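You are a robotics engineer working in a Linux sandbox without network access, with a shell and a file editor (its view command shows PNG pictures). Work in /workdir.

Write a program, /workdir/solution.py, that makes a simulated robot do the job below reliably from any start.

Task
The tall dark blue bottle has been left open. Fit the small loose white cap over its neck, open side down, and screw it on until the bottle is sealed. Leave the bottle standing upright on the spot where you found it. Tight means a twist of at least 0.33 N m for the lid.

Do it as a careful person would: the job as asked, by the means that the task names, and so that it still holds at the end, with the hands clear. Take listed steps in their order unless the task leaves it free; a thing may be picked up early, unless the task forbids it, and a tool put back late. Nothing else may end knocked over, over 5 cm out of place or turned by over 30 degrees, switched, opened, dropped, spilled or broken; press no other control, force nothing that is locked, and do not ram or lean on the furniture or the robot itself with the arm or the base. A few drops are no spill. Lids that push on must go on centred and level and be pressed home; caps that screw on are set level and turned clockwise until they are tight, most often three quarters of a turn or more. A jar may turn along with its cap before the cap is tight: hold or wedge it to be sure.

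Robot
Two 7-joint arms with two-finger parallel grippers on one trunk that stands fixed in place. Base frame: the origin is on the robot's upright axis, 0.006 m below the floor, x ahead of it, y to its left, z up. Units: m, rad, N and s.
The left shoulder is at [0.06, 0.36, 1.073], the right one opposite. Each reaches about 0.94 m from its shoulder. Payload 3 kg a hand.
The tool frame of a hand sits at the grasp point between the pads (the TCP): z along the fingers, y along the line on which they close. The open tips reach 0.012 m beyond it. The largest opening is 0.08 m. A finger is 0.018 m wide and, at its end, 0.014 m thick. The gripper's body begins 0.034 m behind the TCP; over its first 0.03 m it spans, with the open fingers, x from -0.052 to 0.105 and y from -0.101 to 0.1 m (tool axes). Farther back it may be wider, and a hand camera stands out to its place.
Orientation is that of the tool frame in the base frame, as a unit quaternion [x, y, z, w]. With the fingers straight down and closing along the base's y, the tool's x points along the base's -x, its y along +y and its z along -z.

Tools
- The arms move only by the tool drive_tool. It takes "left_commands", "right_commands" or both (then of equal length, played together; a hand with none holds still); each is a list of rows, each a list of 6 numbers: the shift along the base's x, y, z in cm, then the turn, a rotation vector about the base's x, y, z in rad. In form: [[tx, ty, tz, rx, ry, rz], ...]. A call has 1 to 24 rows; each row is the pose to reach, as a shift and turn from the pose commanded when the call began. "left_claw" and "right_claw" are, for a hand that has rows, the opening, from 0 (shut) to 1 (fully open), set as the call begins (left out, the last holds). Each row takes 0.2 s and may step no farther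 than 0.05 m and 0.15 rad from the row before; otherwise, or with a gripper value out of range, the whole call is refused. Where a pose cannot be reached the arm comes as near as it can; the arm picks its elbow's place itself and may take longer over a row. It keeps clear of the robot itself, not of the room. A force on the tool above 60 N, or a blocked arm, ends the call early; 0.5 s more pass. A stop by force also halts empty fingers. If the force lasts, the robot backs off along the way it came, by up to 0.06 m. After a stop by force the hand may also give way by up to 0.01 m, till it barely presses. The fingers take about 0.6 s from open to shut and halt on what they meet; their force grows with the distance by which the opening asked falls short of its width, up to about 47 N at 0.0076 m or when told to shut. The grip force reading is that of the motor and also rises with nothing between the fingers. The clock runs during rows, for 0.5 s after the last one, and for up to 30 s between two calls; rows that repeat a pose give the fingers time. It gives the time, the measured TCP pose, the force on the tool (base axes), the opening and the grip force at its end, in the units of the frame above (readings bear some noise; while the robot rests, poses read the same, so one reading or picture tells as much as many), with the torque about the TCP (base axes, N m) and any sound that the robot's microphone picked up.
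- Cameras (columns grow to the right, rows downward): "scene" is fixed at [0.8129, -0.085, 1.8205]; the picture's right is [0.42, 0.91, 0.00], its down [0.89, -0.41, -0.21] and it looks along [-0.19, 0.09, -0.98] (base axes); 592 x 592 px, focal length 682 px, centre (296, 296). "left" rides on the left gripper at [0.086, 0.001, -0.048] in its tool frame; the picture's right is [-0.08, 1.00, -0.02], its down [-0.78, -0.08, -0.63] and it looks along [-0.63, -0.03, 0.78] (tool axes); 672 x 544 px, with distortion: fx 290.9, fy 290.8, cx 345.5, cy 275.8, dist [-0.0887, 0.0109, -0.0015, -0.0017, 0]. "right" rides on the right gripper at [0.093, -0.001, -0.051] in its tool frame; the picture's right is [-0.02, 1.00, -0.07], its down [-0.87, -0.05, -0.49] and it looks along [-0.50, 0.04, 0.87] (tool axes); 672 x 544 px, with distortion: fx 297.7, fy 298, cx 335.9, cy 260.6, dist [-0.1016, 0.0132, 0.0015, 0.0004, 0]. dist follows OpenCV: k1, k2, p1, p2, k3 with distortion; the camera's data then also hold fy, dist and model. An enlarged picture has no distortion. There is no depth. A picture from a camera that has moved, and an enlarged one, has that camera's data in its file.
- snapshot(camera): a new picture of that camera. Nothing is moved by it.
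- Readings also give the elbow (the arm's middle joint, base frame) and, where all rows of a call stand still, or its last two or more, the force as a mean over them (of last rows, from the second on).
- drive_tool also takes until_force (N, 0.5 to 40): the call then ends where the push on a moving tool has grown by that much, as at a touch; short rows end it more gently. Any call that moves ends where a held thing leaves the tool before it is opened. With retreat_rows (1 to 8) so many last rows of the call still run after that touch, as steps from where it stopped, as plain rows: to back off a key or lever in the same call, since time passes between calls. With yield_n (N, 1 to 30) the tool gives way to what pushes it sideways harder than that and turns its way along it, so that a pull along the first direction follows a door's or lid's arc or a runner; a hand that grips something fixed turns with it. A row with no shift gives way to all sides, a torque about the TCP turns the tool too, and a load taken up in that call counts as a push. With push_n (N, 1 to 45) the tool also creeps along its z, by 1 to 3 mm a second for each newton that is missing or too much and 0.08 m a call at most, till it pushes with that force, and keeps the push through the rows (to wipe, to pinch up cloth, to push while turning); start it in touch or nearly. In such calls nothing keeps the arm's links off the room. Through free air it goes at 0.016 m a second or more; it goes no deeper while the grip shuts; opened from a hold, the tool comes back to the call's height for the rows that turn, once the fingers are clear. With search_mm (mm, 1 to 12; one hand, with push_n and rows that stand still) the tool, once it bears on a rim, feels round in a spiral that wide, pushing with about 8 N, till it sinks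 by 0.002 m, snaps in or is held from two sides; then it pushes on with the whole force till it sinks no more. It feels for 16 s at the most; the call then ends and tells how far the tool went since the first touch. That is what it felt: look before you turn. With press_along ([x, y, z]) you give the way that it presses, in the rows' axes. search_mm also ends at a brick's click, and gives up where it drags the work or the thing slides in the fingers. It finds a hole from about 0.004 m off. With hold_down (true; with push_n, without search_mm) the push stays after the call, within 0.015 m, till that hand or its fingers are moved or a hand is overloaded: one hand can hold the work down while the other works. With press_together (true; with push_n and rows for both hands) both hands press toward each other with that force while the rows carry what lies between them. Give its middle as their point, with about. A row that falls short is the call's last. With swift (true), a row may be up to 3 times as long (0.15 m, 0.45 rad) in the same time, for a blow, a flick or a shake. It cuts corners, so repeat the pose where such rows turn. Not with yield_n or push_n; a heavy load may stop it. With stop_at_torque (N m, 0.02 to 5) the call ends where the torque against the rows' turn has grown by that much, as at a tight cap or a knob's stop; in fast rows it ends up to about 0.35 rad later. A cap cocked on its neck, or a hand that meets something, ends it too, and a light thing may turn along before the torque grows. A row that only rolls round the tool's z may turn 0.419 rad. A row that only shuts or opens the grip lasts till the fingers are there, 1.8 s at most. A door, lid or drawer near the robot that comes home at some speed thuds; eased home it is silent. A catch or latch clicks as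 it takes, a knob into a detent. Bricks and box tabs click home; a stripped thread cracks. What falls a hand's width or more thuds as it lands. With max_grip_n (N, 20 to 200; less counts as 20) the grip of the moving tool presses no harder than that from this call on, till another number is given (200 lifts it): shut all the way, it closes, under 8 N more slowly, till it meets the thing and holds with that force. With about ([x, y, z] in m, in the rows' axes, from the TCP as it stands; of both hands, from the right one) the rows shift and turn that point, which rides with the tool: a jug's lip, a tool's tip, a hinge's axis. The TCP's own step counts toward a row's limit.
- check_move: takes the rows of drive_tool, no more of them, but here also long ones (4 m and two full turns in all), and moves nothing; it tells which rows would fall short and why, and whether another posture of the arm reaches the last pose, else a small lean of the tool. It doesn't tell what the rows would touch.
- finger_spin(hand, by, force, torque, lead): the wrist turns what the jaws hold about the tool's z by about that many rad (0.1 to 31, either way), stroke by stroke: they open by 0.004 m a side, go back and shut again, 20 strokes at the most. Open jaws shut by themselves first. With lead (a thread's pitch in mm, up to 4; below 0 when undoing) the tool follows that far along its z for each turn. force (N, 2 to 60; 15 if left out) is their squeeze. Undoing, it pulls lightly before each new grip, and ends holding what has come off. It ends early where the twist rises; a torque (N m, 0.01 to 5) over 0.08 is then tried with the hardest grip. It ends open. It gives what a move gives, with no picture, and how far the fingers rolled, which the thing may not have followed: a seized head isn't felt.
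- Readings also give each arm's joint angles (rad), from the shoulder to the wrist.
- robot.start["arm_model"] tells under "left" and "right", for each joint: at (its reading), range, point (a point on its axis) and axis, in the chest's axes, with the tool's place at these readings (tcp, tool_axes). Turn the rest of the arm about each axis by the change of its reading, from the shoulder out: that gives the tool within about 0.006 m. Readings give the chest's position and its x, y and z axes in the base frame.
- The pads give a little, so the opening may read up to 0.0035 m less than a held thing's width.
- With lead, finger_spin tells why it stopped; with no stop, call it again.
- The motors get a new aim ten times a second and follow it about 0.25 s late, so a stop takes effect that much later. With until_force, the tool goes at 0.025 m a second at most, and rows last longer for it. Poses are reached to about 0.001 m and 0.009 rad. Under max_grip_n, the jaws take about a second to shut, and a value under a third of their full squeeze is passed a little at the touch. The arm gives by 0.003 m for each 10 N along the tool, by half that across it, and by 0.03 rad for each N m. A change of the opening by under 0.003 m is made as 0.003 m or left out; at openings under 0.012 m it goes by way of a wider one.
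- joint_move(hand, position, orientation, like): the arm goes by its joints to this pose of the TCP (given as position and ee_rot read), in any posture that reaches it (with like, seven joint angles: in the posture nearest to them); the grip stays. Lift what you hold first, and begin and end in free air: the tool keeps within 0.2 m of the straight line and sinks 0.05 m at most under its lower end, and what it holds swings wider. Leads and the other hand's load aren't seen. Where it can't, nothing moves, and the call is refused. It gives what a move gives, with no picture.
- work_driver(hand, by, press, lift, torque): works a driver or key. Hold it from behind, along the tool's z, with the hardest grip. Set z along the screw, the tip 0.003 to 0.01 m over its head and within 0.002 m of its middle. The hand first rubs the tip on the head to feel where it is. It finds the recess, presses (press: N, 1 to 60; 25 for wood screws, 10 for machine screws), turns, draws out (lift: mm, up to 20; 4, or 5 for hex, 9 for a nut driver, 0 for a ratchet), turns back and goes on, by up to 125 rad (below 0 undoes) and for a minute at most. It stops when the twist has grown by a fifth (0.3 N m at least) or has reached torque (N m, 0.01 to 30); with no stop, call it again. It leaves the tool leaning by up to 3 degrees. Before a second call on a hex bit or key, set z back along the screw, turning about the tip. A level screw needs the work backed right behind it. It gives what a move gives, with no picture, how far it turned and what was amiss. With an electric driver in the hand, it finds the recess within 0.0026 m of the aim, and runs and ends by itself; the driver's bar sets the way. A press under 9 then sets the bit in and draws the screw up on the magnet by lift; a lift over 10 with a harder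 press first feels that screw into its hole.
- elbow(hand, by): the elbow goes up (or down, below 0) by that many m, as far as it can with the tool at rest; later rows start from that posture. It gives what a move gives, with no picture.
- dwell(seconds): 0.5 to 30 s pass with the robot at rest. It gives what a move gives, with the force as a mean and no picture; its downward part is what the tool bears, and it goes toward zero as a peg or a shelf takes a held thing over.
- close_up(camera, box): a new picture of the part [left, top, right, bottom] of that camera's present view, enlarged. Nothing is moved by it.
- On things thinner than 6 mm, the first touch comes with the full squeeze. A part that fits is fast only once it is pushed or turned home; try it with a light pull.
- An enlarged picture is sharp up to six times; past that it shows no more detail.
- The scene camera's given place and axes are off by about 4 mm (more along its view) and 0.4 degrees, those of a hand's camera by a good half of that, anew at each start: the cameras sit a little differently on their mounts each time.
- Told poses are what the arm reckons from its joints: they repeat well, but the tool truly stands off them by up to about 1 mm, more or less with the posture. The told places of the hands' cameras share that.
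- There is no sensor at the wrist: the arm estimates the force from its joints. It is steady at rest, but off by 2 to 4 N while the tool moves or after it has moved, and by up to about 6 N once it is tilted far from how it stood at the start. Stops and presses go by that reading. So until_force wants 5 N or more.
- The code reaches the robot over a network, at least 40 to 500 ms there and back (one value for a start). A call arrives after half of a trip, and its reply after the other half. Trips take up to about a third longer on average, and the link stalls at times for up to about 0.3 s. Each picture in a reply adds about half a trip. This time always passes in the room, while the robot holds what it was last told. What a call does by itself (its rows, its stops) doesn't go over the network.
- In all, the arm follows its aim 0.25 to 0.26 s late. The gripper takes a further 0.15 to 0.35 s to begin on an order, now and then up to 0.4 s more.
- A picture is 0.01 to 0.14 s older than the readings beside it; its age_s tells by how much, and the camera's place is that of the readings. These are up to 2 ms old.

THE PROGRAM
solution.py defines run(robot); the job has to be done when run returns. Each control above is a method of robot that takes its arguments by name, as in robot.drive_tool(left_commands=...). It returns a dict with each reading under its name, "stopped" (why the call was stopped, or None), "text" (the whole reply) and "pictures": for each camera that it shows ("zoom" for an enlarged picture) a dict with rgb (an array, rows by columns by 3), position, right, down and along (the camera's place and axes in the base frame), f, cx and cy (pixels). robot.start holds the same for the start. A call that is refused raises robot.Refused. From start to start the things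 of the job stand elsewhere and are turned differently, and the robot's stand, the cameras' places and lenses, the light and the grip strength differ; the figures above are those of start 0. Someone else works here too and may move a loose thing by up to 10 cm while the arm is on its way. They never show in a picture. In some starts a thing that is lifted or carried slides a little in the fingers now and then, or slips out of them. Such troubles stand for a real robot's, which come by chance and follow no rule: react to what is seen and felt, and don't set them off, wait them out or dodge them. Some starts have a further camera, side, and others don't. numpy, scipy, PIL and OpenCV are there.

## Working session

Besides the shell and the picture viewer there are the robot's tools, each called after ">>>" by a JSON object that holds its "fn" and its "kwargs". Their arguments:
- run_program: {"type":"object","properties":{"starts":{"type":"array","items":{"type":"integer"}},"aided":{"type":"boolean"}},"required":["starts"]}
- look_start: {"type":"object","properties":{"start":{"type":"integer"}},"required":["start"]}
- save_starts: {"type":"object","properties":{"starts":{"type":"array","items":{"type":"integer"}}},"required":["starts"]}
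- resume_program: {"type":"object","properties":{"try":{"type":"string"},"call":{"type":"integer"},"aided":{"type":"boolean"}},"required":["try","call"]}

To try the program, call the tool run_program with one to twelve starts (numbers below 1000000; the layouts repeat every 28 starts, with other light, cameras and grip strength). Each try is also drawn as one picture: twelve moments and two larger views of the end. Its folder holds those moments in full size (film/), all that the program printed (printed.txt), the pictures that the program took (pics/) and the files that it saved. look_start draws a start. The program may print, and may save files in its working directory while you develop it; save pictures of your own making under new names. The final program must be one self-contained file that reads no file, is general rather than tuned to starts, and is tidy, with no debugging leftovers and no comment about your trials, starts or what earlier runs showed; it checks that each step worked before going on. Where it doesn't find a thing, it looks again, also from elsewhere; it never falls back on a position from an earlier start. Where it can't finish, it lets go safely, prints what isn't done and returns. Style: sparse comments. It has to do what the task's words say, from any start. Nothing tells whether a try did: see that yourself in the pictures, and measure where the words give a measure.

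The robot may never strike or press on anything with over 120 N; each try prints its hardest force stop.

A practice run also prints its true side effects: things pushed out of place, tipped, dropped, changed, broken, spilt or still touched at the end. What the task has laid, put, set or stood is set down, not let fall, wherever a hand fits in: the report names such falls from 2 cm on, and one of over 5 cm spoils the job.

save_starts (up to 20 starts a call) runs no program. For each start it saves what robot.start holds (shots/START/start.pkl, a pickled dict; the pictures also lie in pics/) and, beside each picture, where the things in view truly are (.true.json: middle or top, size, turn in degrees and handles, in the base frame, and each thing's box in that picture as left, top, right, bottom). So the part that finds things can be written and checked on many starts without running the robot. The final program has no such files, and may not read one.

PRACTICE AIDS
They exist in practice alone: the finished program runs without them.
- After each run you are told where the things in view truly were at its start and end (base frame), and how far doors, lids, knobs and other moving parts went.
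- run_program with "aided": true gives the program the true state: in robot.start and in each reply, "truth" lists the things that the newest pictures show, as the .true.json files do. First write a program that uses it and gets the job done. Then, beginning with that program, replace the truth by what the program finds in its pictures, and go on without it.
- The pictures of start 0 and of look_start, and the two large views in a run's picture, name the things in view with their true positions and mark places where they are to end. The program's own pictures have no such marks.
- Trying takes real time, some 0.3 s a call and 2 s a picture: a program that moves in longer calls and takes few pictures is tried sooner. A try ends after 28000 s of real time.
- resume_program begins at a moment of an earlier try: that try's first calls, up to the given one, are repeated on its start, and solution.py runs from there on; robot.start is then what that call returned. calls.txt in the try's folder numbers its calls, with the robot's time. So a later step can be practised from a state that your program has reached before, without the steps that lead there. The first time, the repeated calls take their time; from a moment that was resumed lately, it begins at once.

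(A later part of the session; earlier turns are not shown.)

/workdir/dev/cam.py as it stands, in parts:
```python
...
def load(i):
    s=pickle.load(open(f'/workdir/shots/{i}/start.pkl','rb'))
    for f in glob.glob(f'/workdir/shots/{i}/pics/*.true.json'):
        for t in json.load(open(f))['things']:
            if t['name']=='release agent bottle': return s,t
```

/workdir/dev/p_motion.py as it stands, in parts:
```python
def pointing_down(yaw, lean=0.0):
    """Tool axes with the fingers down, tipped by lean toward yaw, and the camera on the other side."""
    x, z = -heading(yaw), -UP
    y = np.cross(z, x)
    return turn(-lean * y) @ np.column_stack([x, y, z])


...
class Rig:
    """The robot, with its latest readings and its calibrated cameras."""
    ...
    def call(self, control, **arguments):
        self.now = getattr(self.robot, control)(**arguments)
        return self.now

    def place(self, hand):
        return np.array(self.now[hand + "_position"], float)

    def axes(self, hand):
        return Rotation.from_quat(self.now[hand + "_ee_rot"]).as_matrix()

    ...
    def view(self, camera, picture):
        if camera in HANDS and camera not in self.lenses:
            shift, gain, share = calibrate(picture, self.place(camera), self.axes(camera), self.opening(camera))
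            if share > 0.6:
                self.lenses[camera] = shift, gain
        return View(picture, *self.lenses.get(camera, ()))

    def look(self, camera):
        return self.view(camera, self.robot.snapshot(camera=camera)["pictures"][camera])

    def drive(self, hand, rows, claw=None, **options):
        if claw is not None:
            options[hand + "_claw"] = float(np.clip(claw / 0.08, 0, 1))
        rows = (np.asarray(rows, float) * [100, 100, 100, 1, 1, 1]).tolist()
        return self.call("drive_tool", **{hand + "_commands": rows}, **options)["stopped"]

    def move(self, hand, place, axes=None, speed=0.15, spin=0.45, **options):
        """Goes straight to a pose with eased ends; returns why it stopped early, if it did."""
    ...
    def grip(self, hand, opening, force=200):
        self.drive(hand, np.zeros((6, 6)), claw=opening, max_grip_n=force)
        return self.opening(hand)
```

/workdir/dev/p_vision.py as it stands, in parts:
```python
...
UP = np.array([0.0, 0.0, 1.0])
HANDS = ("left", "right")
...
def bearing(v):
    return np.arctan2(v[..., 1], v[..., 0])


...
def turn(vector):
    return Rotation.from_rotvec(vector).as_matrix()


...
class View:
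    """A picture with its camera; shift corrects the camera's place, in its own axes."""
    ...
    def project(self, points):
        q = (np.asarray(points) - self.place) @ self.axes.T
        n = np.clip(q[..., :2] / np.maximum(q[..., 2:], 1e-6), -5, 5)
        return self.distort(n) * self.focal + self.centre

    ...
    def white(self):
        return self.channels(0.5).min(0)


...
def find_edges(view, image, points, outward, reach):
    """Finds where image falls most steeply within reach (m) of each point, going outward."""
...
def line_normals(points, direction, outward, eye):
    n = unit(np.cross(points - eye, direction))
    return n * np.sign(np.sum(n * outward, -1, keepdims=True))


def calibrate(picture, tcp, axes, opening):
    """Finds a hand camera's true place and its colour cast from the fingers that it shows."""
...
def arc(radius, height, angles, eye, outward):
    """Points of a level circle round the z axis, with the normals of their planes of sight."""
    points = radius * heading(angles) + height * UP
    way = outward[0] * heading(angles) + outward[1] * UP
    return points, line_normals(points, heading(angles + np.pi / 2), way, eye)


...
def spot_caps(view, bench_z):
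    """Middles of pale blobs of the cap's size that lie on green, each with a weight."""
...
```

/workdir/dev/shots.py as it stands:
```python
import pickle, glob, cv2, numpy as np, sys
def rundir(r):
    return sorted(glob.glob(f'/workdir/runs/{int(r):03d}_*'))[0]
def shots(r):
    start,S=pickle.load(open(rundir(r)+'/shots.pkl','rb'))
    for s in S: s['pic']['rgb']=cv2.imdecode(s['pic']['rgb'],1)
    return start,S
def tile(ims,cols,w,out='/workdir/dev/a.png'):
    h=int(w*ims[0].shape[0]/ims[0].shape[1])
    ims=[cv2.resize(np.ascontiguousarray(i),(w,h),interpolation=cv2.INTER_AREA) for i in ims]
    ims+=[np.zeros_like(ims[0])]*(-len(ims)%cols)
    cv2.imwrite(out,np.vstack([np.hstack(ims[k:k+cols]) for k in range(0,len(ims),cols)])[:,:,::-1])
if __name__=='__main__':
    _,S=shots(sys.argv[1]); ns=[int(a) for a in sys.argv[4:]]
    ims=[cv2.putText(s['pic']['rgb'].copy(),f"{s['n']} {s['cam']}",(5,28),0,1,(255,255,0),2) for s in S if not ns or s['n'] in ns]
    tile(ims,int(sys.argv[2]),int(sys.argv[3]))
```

View /workdir/dev/a.png

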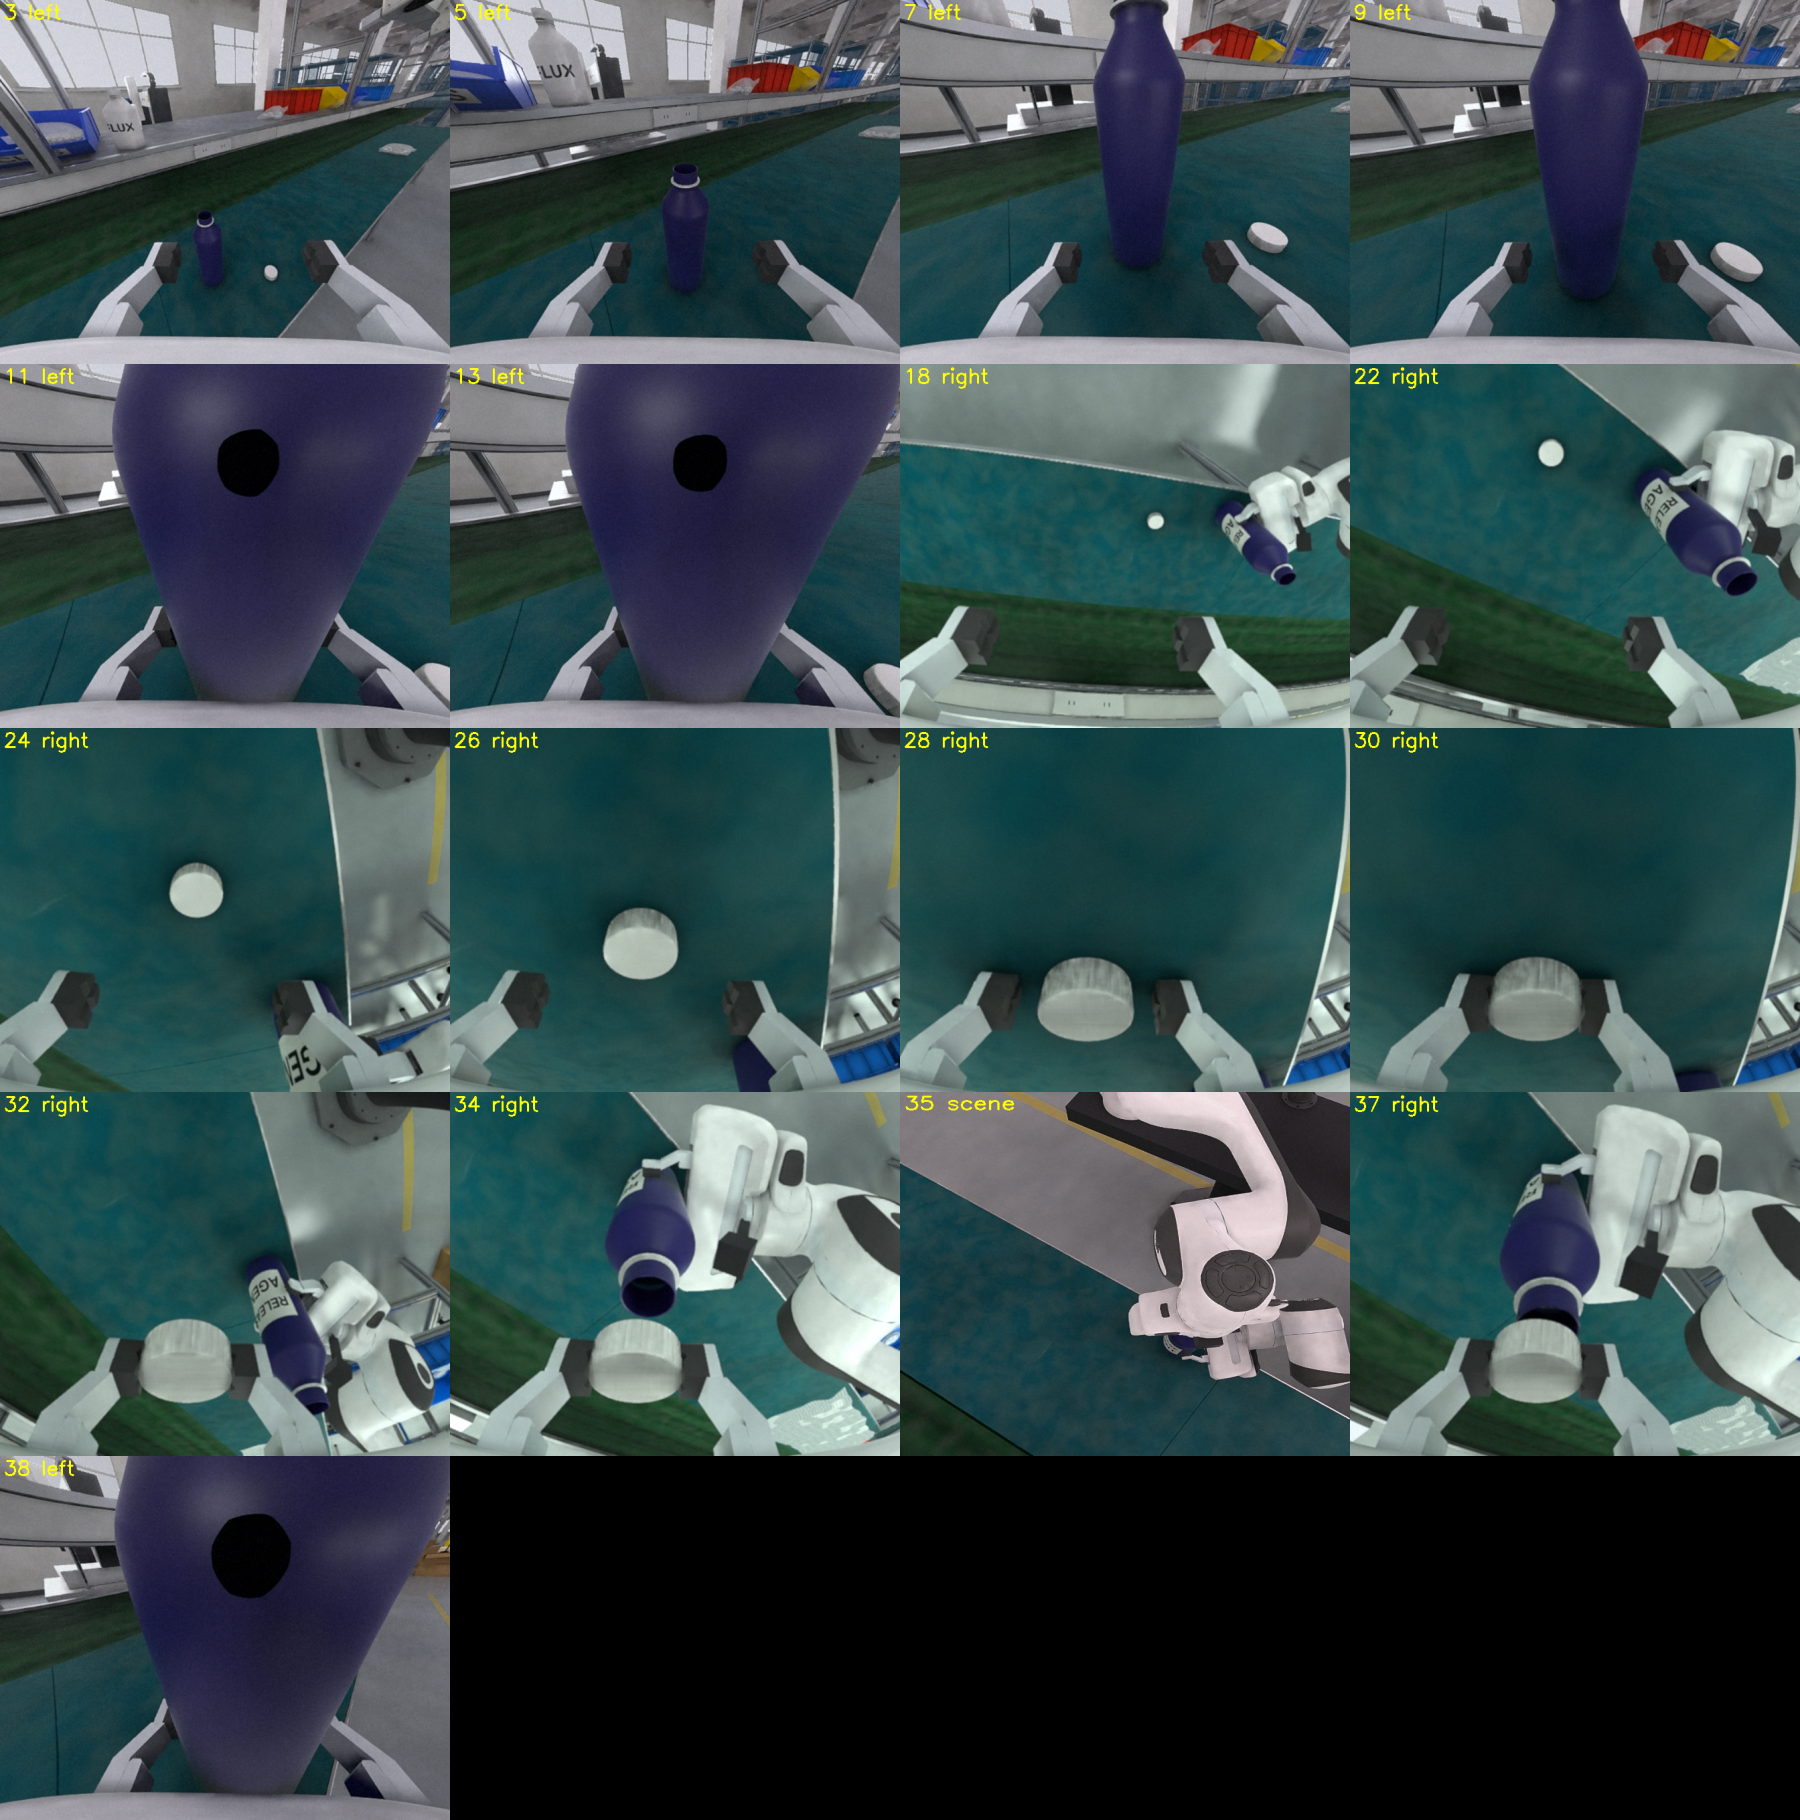

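```bash
cd /workdir/dev; cat > x2.py <<'E'


def run(robot):
    import pickle
    g = Rig(robot); C = 'right'; Z = []
    def zoom(P, half):
        v = View(robot.snapshot(camera=C)['pictures'][C]); u = v.project(P); h = v.focal[0] * half / ((P - v.place) @ v.axes[2])
        box = np.clip(np.r_[u - h, u + h], 0, [672, 544] * 2).astype(int).tolist()
        Z.append((robot.close_up(camera=C, box=box)['pictures']['zoom'], g.now))
    p = g.place(C); R = g.axes(C)
    g.move(C, p + 0.03 * UP, speed=0.05)
    zoom(p - 0.03 * UP, 0.03)
    g.move(C, np.array([0.6592, 0.104, 1.018]), speed=0.05)
    zoom(p - 0.025 * UP, 0.03)
    g.move(C, np.array([0.6592, 0.104, 0.995]), speed=0.005, until_force=6)
    zoom(p - 0.03 * UP, 0.03)
    g.drive(C, np.zeros((8, 6)), push_n=8)
    g.drive(C, np.outer(np.arange(1, 9), [0, 0, 0, 0, 0, 0.15]), push_n=6)
    for k in range(5):
        g.drive(C, np.outer(np.r_[1:5, 4], [0, 0, 0, 0, 0, -0.15]), push_n=6, stop_at_torque=0.3)
    zoom(p - 0.03 * UP, 0.03)
    for k in range(3):
        g.call('finger_spin', hand=C, by=3.0, force=20, lead=3, torque=0.45)
        zoom(p - 0.03 * UP, 0.03)
    pickle.dump(Z, open('zoom.pkl', 'wb'))
E
cat p_vision.py p_motion.py x2.py p_debug.py > ../solution.py
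```

```text
(no output)
```

>>> {"fn": "resume_program", "kwargs": {"try": "runs/005_start4", "call": 36, "aided": true}}

```text
start 4: the program ran to its end; ended at 135 s after 28 calls; force stops 0; side effects: thinner bottle is still touched; picture: runs/006_start4/film.png
truly, at the start (base frame, m): release agent bottle middle [0.801, 0.058, 0.873], turned 47.0 degrees
truly, at the end (base frame, m): release agent bottle middle [0.661, 0.104, 0.873], turned 33.0 degrees
#12 t=70.1 drive_tool {'push_n': 6} R [0.6605,0.1019,1.0008] F[-0.3,-5.1,4.1] T[0.08,-0.03,-0.61] o=0.0366 g=22.6 q=[0.38,0.82,0.46,1.1,-0.34,1.3,-1.04] 
  #13 t=71.8 drive_tool {'push_n': 6, 'stop_at_torque': 0.3} R [0.659,0.1023,1.0006] F[-2.4,-5.5,6.6] T[0.0,0.32,-0.01] o=0.0366 g=20.8 q=[0.43,0.8,0.37,1.1,-0.27,1.29,-0.49] 
  #14 t=73.4 drive_tool {'push_n': 6, 'stop_at_torque': 0.3} R [0.6575,0.1037,1.0002] F[-5.0,-4.5,5.7] T[0.33,0.17,-0.01] o=0.0366 g=21.7 q=[0.49,0.78,0.27,1.12,-0.19,1.27,0.08] 
  #15 t=75.0 drive_tool {'push_n': 6, 'stop_at_torque': 0.3} R [0.6571,0.1048,0.9999] F[-6.1,-0.9,6.8] T[0.33,0.13,-0.26] o=0.0366 g=21.4 q=[0.55,0.77,0.18,1.12,-0.12,1.26,0.65] 
  #16 t=76.9 drive_tool {'push_n': 6, 'stop_at_torque': 0.3} R [0.6577,0.1059,0.9995] F[0.0,-0.5,0.5] T[0.07,0.29,-0.11] o=0.0366 g=21.7 q=[0.6,0.76,0.1,1.12,-0.07,1.25,1.09] ['stopped in row 5 (right hand): the torque grew by the amount asked; the commanded pose is now the measured one']
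  #17 t=78.5 drive_tool {'push_n': 6, 'stop_at_torque': 0.3} R [0.6579,0.1065,0.999] F[0.3,0.6,6.1] T[-0.12,0.39,-0.18] o=0.0366 g=21.9 q=[0.66,0.77,0.0,1.11,-0.0,1.26,1.66] 
  #18 snap right [([0.66, 0.103, 0.873], 33.0, 1)]
  #19 close_up 2.41 times; it has an f, cx and cy of its own
  #20 t=104.6 finger_spin {'by': 3.0, 'force': 20, 'lead': 3, 'torque': 0.45} R [0.6582,0.1049,0.998] F[-0.1,0.7,-0.2] T[-0.02,0.11,-0.17] o=0.0558 g=0.0 q=[0.6,0.77,0.1,1.12,-0.08,1.26,0.92] ['fingers rolled: 1.745', 'strokes: 3', 'stopped: the twist at the wrist rose to the torque asked for']
  #21 snap right [([0.661, 0.105, 0.873], 33.0, 1)]
  #22 close_up 2.34 times; it has an f, cx and cy of its own
  #23 t=119.4 finger_spin {'by': 3.0, 'force': 20, 'lead': 3, 'torque': 0.45} R [0.6581,0.1053,0.998] F[-0.2,0.1,0.2] T[-0.09,0.05,-0.15] o=0.0558 g=0.0 q=[0.61,0.77,0.08,1.11,-0.07,1.27,1.02] ['fingers rolled: 0.035', 'strokes: 2', 'stopped: the twist at the wrist rose to the torque asked for']
  #24 snap right [([0.661, 0.105, 0.873], 33.0, 1)]
  #25 close_up 2.34 times; it has an f, cx and cy of its own
  #26 t=135.1 finger_spin {'by': 3.0, 'force': 20, 'lead': 3, 'torque': 0.45} R [0.6579,0.1065,0.9985] F[1.1,1.2,1.1] T[-0.01,0.22,-0.12] o=0.057 g=0.1 q=[0.64,0.77,0.04,1.1,-0.04,1.27,1.26] ['fingers rolled: 0.122', 'strokes: 2', 'stopped: the twist at the wrist rose to the torque asked for']
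  #27 snap right [([0.661, 0.104, 0.873], 33.0, 1)]
  #28 close_up 2.37 times; it has an f, cx and cy of its own
cpu 0.9
```

```bash
cd /workdir; head -11 runs/006_start4/printed.txt | grep -v -e snap -e close_up| cut -c1-250; cd dev; python3 -c "
from shots import *
Z=pickle.load(open(rundir(6)+'/zoom.pkl','rb'))
tile([Z[k][0]['rgb'] for k in (0,1,2,3,4,6)],3,560)"
```

```text
  #1 t=57.5 drive_tool  R [0.6601,0.101,1.0514] F[-0.4,0.1,-2.0] T[-0.05,0.08,-0.24] o=0.0366 g=20.7 q=[0.49,0.78,0.29,0.99,-0.21,1.41,0.08] 
  #4 t=59.7 drive_tool  R [0.6594,0.104,1.0181] F[0.1,-0.4,0.5] T[0.07,-0.07,0.17] o=0.0366 g=21.0 q=[0.49,0.78,0.29,1.06,-0.21,1.33,0.09] 
  #7 t=63.5 drive_tool {'until_force': 6} R [0.6591,0.104,1.0099] F[0.0,-0.4,5.9] T[0.06,-0.02,-0.13] o=0.0366 g=20.9 q=[0.48,0.78,0.29,1.08,-0.21,1.31,0.09] 
  #8 t=65.3 drive_tool {'until_force': 6} R [0.6594,0.1042,1.0099] F[-0.3,0.2,1.6] T[-0.08,-0.04,-0.13] o=0.0366 g=21.6 q=[0.48,0.79,0.29,1.08,-0.21,1.31,0.09] ["stopped in row 6 (right hand): the force on the tool changed by as much as was asked; th
  #11 t=67.9 drive_tool {'push_n': 8} R [0.6595,0.1043,1.0099] F[0.0,-0.7,6.6] T[-0.06,0.05,-0.2] o=0.0366 g=21.4 q=[0.48,0.79,0.29,1.08,-0.21,1.31,0.08] 
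```

View /workdir/dev/a.png

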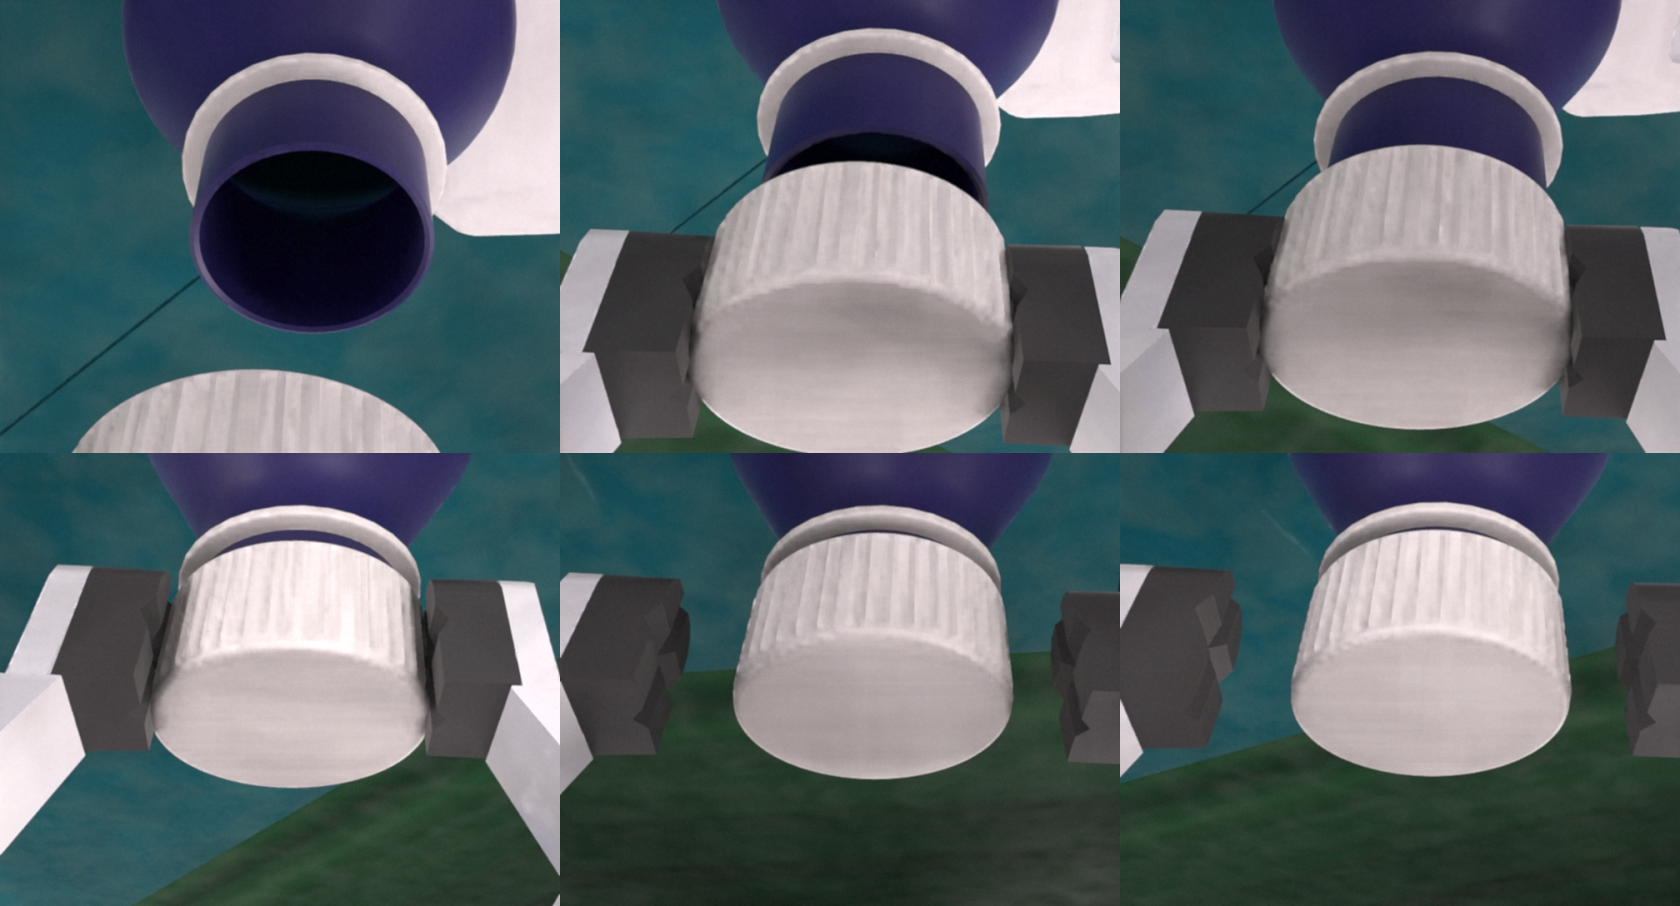

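```bash
cd /workdir/dev; cat > x3.py <<'E'


def run(robot):
    g = Rig(robot); C = 'right'
    g.move(C, np.array([0.6586, 0.1045, 0.9985]), pointing_down(1.9), spin=0.7)
    g.look(C)
    g.grip(C, 0)
    y0 = bearing(g.axes(C)[:, 0]); out = []
    for k in range(40):
        g.drive(C, np.outer([0.5, 1, 1, 1], [0, 0, 0, 0, 0, -0.06]))
        out.append('%.3f:%.2f/%.2f' % ((y0 - bearing(g.axes(C)[:, 0])) % 6.2832, g.now['right_wrist_torque'][2], g.now['left_wrist_torque'][2]))
    g.look(C)
    g.grip(C, 0.06)
    print(' '.join(out))
E
cat p_vision.py p_motion.py x3.py p_debug.py > ../solution.py
cat > t2.py <<'E'
from shots import *
from p_vision import *
np.set_printoptions(precision=4, suppress=True, linewidth=160)
def tv(pic,now,h):
    v=View(pic); R=Rotation.from_quat(now[h+'_ee_rot']).as_matrix()
    v.place=R.T@(v.place-now[h+'_position']); v.axes=v.axes@R; return v
start,S=shots(5)
for h in HANDS:
  cues=[]
  for s in S:
    if s['cam']!=h or s['n'] in (11,13,38): continue
    v=tv(s['pic'],s['now'],h); o=s['now'][h+'_opening']
    print(s['n'],v.place,v.axes[2],o,calibrate(s['pic'],np.array(s['now'][h+'_position']),Rotation.from_quat(s['now'][h+'_ee_rot']).as_matrix(),o))
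E
python3 t2.py; cat ../runs/006_start4/calls.txt | sed -n '1,3p;50,58p'
```

```text
3 [ 0.0922 -0.0052 -0.0512] [-0.4908 -0.0294  0.8708] 0.0801 (array([-0.0025,  0.0029, -0.0001]), array([1.029 , 1.0144, 0.9608], dtype=float32), np.float64(0.9464285714285714))
5 [ 0.0924 -0.0054 -0.0515] [-0.4909 -0.0271  0.8708] 0.0801 (array([-0.0026,  0.0029,  0.0002]), array([1.0306, 1.0132, 0.9617], dtype=float32), np.float64(0.8928571428571429))
7 [ 0.0923 -0.005  -0.0507] [-0.4933 -0.0298  0.8694] 0.0801 (array([-0.0027,  0.0031, -0.0003]), array([1.0294, 1.0107, 0.9613], dtype=float32), np.float64(0.9464285714285714))
9 [ 0.092  -0.0055 -0.0514] [-0.4907 -0.0288  0.8708] 0.0801 (array([-0.0023,  0.0027, -0.    ]), array([1.0323, 1.0137, 0.9599], dtype=float32), np.float64(0.9642857142857143))
18 [ 0.0871  0.0028 -0.0512] [-0.5663  0.06    0.822 ] 0.0801 (array([ 0.0005,  0.0005, -0.0001]), array([1.0589, 0.9602, 0.986 ], dtype=float32), np.float64(0.9285714285714286))
22 [ 0.0871  0.0029 -0.0515] [-0.5678  0.0606  0.8209] 0.0801 (array([0.0002, 0.0001, 0.0002]), array([1.0592, 0.9584, 0.9884], dtype=float32), np.float64(0.9642857142857143))
24 [ 0.0875  0.0023 -0.0515] [-0.567   0.0612  0.8214] 0.0801 (array([0.0007, 0.0005, 0.0003]), array([1.0669, 0.9553, 0.9822], dtype=float32), np.float64(0.8928571428571429))
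26 [ 0.0872  0.0026 -0.0513] [-0.5649  0.0607  0.8229] 0.0801 (array([ 0.0005,  0.0006, -0.0002]), array([1.0673, 0.956 , 0.9826], dtype=float32), np.float64(0.875))
28 [ 0.0873  0.0028 -0.0513] [-0.5664  0.0595  0.822 ] 0.06 (array([ 0.0005,  0.0008, -0.0003]), array([1.0651, 0.9545, 0.9832], dtype=float32), np.float64(0.9107142857142857))
30 [ 0.0874  0.0028 -0.0512] [-0.5666  0.0593  0.8218] 0.0366 (array([ 0.0005,  0.0011, -0.0013]), array([1.0657, 0.9547, 0.9838], dtype=float32), np.float64(0.875))
32 [ 0.087   0.0028 -0.0514] [-0.5661  0.0594  0.8222] 0.0366 (array([ 0.0005,  0.0007, -0.0016]), array([1.0651, 0.9572, 0.984 ], dtype=float32), np.float64(0.8571428571428571))
34 [ 0.0871  0.0026 -0.0513] [-0.5655  0.0599  0.8225] 0.0366 (array([ 0.0006,  0.0008, -0.0016]), array([1.0651, 0.9608, 0.9811], dtype=float32), np.float64(0.875))
37 [ 0.087   0.0031 -0.0514] [-0.5653  0.0601  0.8227] 0.0366 (array([ 0.0002,  0.0007, -0.0016]), array([1.0645, 0.9595, 0.9813], dtype=float32), np.float64(0.9107142857142857))
1 2.0 s drive_tool
2 6.5 s joint_move
3 6.6 s snapshot
50 73.4 s drive_tool
51 75.0 s drive_tool
52 76.9 s drive_tool
53 78.5 s drive_tool
54 78.6 s snapshot
55 78.8 s close_up
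56 104.6 s finger_spin
57 104.7 s snapshot
58 104.9 s close_up
```

>>> {"fn": "resume_program", "kwargs": {"try": "runs/006_start4", "call": 56, "aided": true}}

```text
start 4: the program ran to its end; ended at 171 s after 45 calls; force stops 0; side effects: thinner bottle is still touched; picture: runs/007_start4/film.png
truly, at the start (base frame, m): release agent bottle middle [0.801, 0.058, 0.873], turned 47.0 degrees
truly, at the end (base frame, m): release agent bottle middle [0.661, 0.104, 0.873], turned 23.0 degrees
15,1.1,-0.11,1.27,0.51] 
  #33 t=154.0 drive_tool  R [0.659,0.1045,0.9989] F[1.5,-2.0,-0.3] T[0.11,0.15,1.1] o=0.0366 g=59.9 q=[0.57,0.78,0.14,1.1,-0.1,1.27,0.57] 
  #34 t=155.4 drive_tool  R [0.6586,0.1042,0.9989] F[2.3,-1.8,0.2] T[0.27,0.16,0.86] o=0.0363 g=59.2 q=[0.58,0.77,0.13,1.12,-0.1,1.26,0.64] 
  #35 t=156.8 drive_tool  R [0.6586,0.1045,0.9989] F[2.9,-1.4,0.1] T[0.12,0.38,1.05] o=0.0363 g=59.1 q=[0.58,0.77,0.12,1.11,-0.09,1.26,0.69] 
  #36 t=158.3 drive_tool  R [0.659,0.1045,0.9989] F[3.7,-0.9,0.5] T[-0.05,0.32,1.13] o=0.0363 g=59.1 q=[0.59,0.77,0.12,1.12,-0.08,1.26,0.74] 
  #37 t=159.7 drive_tool  R [0.659,0.1048,0.9989] F[2.6,-1.1,1.7] T[-0.02,0.07,1.12] o=0.0363 g=59.9 q=[0.59,0.77,0.11,1.12,-0.08,1.26,0.8] 
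  #38 t=161.1 drive_tool  R [0.6587,0.1044,0.999] F[0.8,-1.6,1.3] T[0.18,-0.07,1.23] o=0.0366 g=59.7 q=[0.6,0.76,0.1,1.12,-0.07,1.26,0.85] 
  #39 t=162.5 drive_tool  R [0.6586,0.1045,0.999] F[1.6,-0.8,0.2] T[0.29,0.2,1.15] o=0.0366 g=60.0 q=[0.61,0.76,0.09,1.12,-0.06,1.26,0.92] 
  #40 t=163.9 drive_tool  R [0.6584,0.1045,0.9991] F[0.6,-1.7,0.4] T[0.3,0.13,0.97] o=0.0366 g=60.6 q=[0.61,0.76,0.08,1.12,-0.06,1.26,0.98] 
  #41 t=165.4 drive_tool  R [0.6587,0.1046,0.999] F[-0.4,-0.2,0.2] T[0.28,-0.27,0.84] o=0.0363 g=59.3 q=[0.62,0.76,0.07,1.12,-0.05,1.26,1.04] 
  #42 t=166.8 drive_tool  R [0.6584,0.1049,0.999] F[0.8,-0.4,1.6] T[0.3,-0.01,1.1] o=0.0363 g=58.9 q=[0.63,0.77,0.06,1.11,-0.04,1.26,1.09] 
  #43 t=168.2 drive_tool  R [0.6583,0.1051,0.9989] F[-0.2,-0.7,2.0] T[0.27,-0.24,1.16] o=0.0363 g=58.8 q=[0.63,0.77,0.05,1.11,-0.04,1.26,1.14] 
  #44 snap right [([0.66, 0.104, 0.873], 21.0, 1)]
  #45 t=170.8 drive_tool {'max_grip_n': 200, 'right_claw': 0.75} R [0.6585,0.1052,0.9989] F[-0.7,-0.3,0.9] T[0.11,-0.05,-0.03] o=0.0603 g=0.1 q=[0.64,0.77,0.04,1.11,-0.04,1.26,1.18] 
0.033:0.74/-1.06 0.083:1.16/-1.58 0.141:0.92/-1.44 0.201:1.25/-1.53 0.259:0.91/-1.33 0.324:0.93/-1.34 0.383:0.93/-1.34 0.437:1.26/-1.49 0.492:1.38/-1.56 0.565:1.05/-1.40 0.610:1.36/-1.65 0.676:1.04/-1.41 0.734:1.23/-1.53 0.796:1.17/-1.55 0.865:1.00/-1.46 0.929:0.78/-1.29 0.976:1.00/-1.45 1.036:1.23/-1.65 1.093:1.59/-1.79 1.149:1.44/-1.87 1.217:1.09/-1.59 1.291:0.77/-1.38 1.345:0.90/-1.38 1.401:1.15/-1.56 1.448:1.50/-1.86 1.513:1.31/-1.78 1.574:1.34/-1.61 1.641:1.15/-1.51 1.697:1.21/-1.55 1.760:1.10/-1.57 1.830:0.86/-1.32 1.884:1.05/-1.54 1.940:1.13/-1.57 1.996:1.12/-1.68 2.050:1.23/-1.69 2.118:1.15/-1.48 2.187:0.97/-1.29 2.248:0.84/-1.15 2.303:1.10/-1.32 2.354:1.16/-1.72
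cpu 0.7
```

```bash
cd /workdir/dev; grep -i -c -e sound -e crack ../runs/007_start4/printed.txt; sed -n 1,4p ../runs/007_start4/printed.txt | cut -c1-220; cat > x4.py <<'E'


def run(robot):
    g = Rig(robot); C = 'right'
    V = {c: g.view(c, p) for c, p in robot.start["pictures"].items()}
    z = robot.start['truth'][0]['foot_top_z'][0]
    cap = spot_caps(V[C], z)[0][0]
    def look():
        g.call('dwell', seconds=0.7); g.look(C)
    g.move(C, cap + 0.3 * UP, pointing_down(0.4))
    g.move(C, cap + 0.1 * UP, pointing_down(0.4)); look()
    for o in (0.05, 0.03, 0.013, 0.08):
        g.grip(C, o); look()
    for y in (0.4, -1.0, -0.3, 0.4, 1.1, 1.8, 2.5, 3.2):
        g.move(C, cap + 0.03 * UP, pointing_down(y)); look()
    for y in (3.2, 1.8, 0.4, -1.0):
        g.move(C, cap + 0.12 * UP, pointing_down(y)); look()
    g.move(C, cap + 0.03 * UP, pointing_down(0.4)); g.grip(C, 0.013)
    g.move(C, cap + 0.012 * UP, speed=0.005, until_force=6); look()
    g.move(C, cap + 0.03 * UP); g.move(C, cap + [0, -0.06, 0.03]); g.move(C, cap + [0, -0.06, 0.012]);
    g.move(C, cap + [0, -0.06, -0.004], speed=0.005, until_force=6); look()
    print('\n' * 3000)
E
cat p_vision.py p_motion.py x4.py p_debug.py > ../solution.py
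```

```text
0
  #1 t=108.8 drive_tool  R [0.6587,0.1045,0.9982] F[0.7,0.9,-0.7] T[0.14,0.09,-0.22] o=0.0558 g=0.1 q=[0.4,0.81,0.42,1.1,-0.32,1.29,-1.1] 
  #2 snap right [([0.661, 0.105, 0.873], 33.0, 1)]
  #3 t=111.3 drive_tool {'max_grip_n': 200, 'right_claw': 0.0} R [0.6592,0.1043,0.9983] F[2.4,0.9,1.5] T[0.03,-0.03,-0.08] o=0.0363 g=60.0 q=[0.4,0.81,0.42,1.1,-0.32,1.29,-1.1] 
  #4 t=112.7 drive_tool  R [0.6588,0.1043,0.9983] F[2.1,-0.4,2.0] T[-0.19,-0.2,0.74] o=0.0363 g=60.1 q=[0.4,0.81,0.42,1.1,-0.31,1.29,-1.07] 
```

>>> {"fn": "run_program", "kwargs": {"starts": [5,19,33], "aided": true}}

```text
start 5: the program ran to its end; ended at 99 s after 63 calls; force stops 0; side effects: the hand isn't clear of thinner bottle/cap; picture: runs/008_start5/film.png
truly, at the start (base frame, m): release agent bottle middle [0.898, -0.053, 0.873], turned -37.0 degrees
truly, at the end (base frame, m): release agent bottle middle [0.898, -0.053, 0.873], turned -37.0 degrees




















































































































































































































































































































































































































































































































































































































































































































































































































































































































































































































































































































































































































































































































































































































































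







































































































































































































































































































































































































































































































































































































































































































































































































































































































































































































































































































































cpu 1.2

start 19: the program ran to its end; ended at 101 s after 63 calls; force stops 0; side effects: the hand isn't clear of thinner bottle/cap; picture: runs/008_start19/film.png
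truly, at the start (base frame, m): release agent bottle middle [0.902, 0.116, 0.872], turned -69.0 degrees
truly, at the end (base frame, m): release agent bottle middle [0.902, 0.116, 0.872], turned -69.0 degrees








































































































































































































































































































































































































































































































































































































































































































































































































































































































































































































































































































































































































































































































































































































































































































































































































































































































































































































































































































































































































































































































































































































































































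



















































































































































































































































































































cpu 1.2

start 33: the program ran to its end; ended at 91 s after 63 calls; force stops 0; side effects: the hand isn't clear of thinner bottle/cap; picture: runs/008_start33/film.png
truly, at the start (base frame, m): release agent bottle middle [0.898, -0.053, 0.873], turned -37.0 degrees
truly, at the end (base frame, m): release agent bottle middle [0.898, -0.053, 0.873], turned -37.0 degrees

























































































































































































































































































































































































































































































































































































































































































































































































































































































































































































































































































































































































































































































































































































































































































































































































































































































































































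


































































































































































































































































































































































































































































































































































































































































































































































































































cpu 1.3
```

```bash
cd /workdir/dev; sed -i "s|    return sorted(glob.glob(f'/workdir/runs/{int(r):03d}_\*'))\[0\]|    r=str(r).split('_')\n    return sorted(glob.glob(f'/workdir/runs/{int(r[0]):03d}_start'+(r[1] if len(r)>1 else '*')))[0]|" shots.py; cat > t3.py <<'E'
from shots import *
from p_vision import *
import copy
np.set_printoptions(precision=2, suppress=True, linewidth=160)
for r in ('8_5','8_19','8_33'):
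    start,S=shots(r); h='right'; z=start['truth'][0]['foot_top_z'][0]
    print(r,'table',z,[(s['now'][h+'_position'][2],s['now'][h+'_ft_force'][2]) for s in S[-3:]])
    S=S[:-2]; V=[View(s['pic']) for s in S]
    cap=spot_caps(V[0],z)[0][0]
    W=[v.white() for v in V]; L=[np.log(w+30) for w in W]
    def cam(k,x):
        v=copy.copy(V[k]); v.place=v.place+x[:3]/1000@v.axes; v.axes=turn(np.radians(x[3:6]))@v.axes; return v
    def model(k,x,v):
        c=cap+x[6:9]/1000; R,H=x[9:11]/1000; eye=v.place-c
        half=np.arccos(min(R/np.hypot(*eye[:2]),.9))
        a=arc(R,-H/2,bearing(eye)+np.linspace(-half,half,24)[1:-1],eye,(0.1,-1)); b=arc(R+x[14]/1000,H/2,bearing(eye)+np.linspace(half,2*np.pi-half,24)[1:-1],eye,(0.1,1))
        P=[a[0]+c,b[0]+c];N=[a[1],b[1]]
        now=S[k]['now']; A=Rotation.from_quat(now[h+'_ee_rot']).as_matrix()
        for side in (-1,1):
            cor=(x[11:14]/1000+[0,now[h+'_opening']/2,0])*[1,side,1]
            for way in ([0,0,1],[-1,0,0]):
                p=(cor+np.linspace(.003,.014,8)[:,None]*way)@A.T+now[h+'_position']
                P.append(p); N.append(line_normals(p,A@way,A@[0,-side,0],v.place))
        return np.vstack(P),np.vstack(N)
    sh,_,_=calibrate(S[0]['pic'],np.array(S[0]['now'][h+'_position']),Rotation.from_quat(S[0]['now'][h+'_ee_rot']).as_matrix(),0.08)
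    print(' finger shift',sh*1000,'tool',sh@V[0].axes@Rotation.from_quat(S[0]['now'][h+'_ee_rot']).as_matrix()*1000)
    x=np.r_[sh*1000,0,0,0,0,0,0,18.5,18,9,9.7,-3.5,0]
    for reach in (0.006,0.003,0.001,0.001):
        E=[]
        for k in range(len(S)):
            v=cam(k,x); E.append(find_edges(v,L[k] if reach>0.002 else W[k],*model(k,x,v),reach))
        def f(x):
            o=[]
            for k in range(len(S)):
                v=cam(k,x); o.append(np.sum((v.project(model(k,x,v)[0])-E[k][0])*E[k][1],1)*(E[k][2]>0))
            return np.concatenate(o)
        res=least_squares(f,x,loss='cauchy',f_scale=1); x=res.x
    print(' shift',x[:3],'tool',x[:3]@V[0].axes@Rotation.from_quat(S[0]['now'][h+'_ee_rot']).as_matrix(),'rot',x[3:6],'cap bottom',(cap[2]-z)*1000+x[8]-x[10]/2,'R,H,dR',x[[9,10,14]],'corner',x[11:14],'med',np.median(np.abs(res.fun)))
    print(np.median(np.abs(res.fun.reshape(len(S),-1)[:,:44]),1))
E
python3 t3.py
```

```text
8_5 table 0.749 [(0.877, -0.2), (0.7771, 0.5), (0.7613, -0.3)]
 finger shift [-3.03  0.99  2.5 ] tool [-2.07 -3.03  1.72]
 shift [-2.77 -2.12  8.94] tool [-2.95 -2.45  8.8 ] rot [-0.05  0.28 -0.1 ] cap bottom -7.674748048866349 R,H,dR [18.97 14.98 -0.2 ] corner [9.31 9.   3.12] med 0.22268266003022888
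[0.1  0.13 0.13 0.1  0.12 0.1  0.32 0.31 0.39 0.23 0.1  0.31 0.14 0.13 0.16 0.17 0.11]
8_19 table 0.748 [(0.8766, 1.1), (0.7767, 1.3), (0.7605, 0.7)]
 finger shift [-0.99 -0.82  0.6 ] tool [ 0.38 -1.07  0.85]
 shift [-1.89  0.83 -1.29] tool [-0.1  -1.75 -1.68] rot [ 0.38 -0.23  0.47] cap bottom 2.794073192487441 R,H,dR [19.2  15.38 -0.22] corner [11.11  8.22 -8.06] med 0.14705731240262615
[0.09 0.08 0.07 0.08 0.07 0.23 0.19 0.1  0.23 0.11 0.16 0.12 0.15 0.15 0.08 0.05 0.14]
8_33 table 0.749 [(0.8771, 0.3), (0.7771, -0.1), (0.7612, 0.2)]
 finger shift [ 1.63 -1.12  1.43] tool [0.17 1.6  1.83]
 shift [ 2.22 -0.45  0.58] tool [-0.04  2.2   0.78] rot [-0.17  0.27 -0.15] cap bottom -0.5155293609758518 R,H,dR [19.15 15.41 -0.21] corner [ 9.64  9.22 -4.5 ] med 0.17138534043866754
[0.07 0.09 0.07 0.07 0.07 0.16 0.15 0.1  0.24 0.15 0.34 0.19 0.13 0.09 0.08 0.12 0.09]
```

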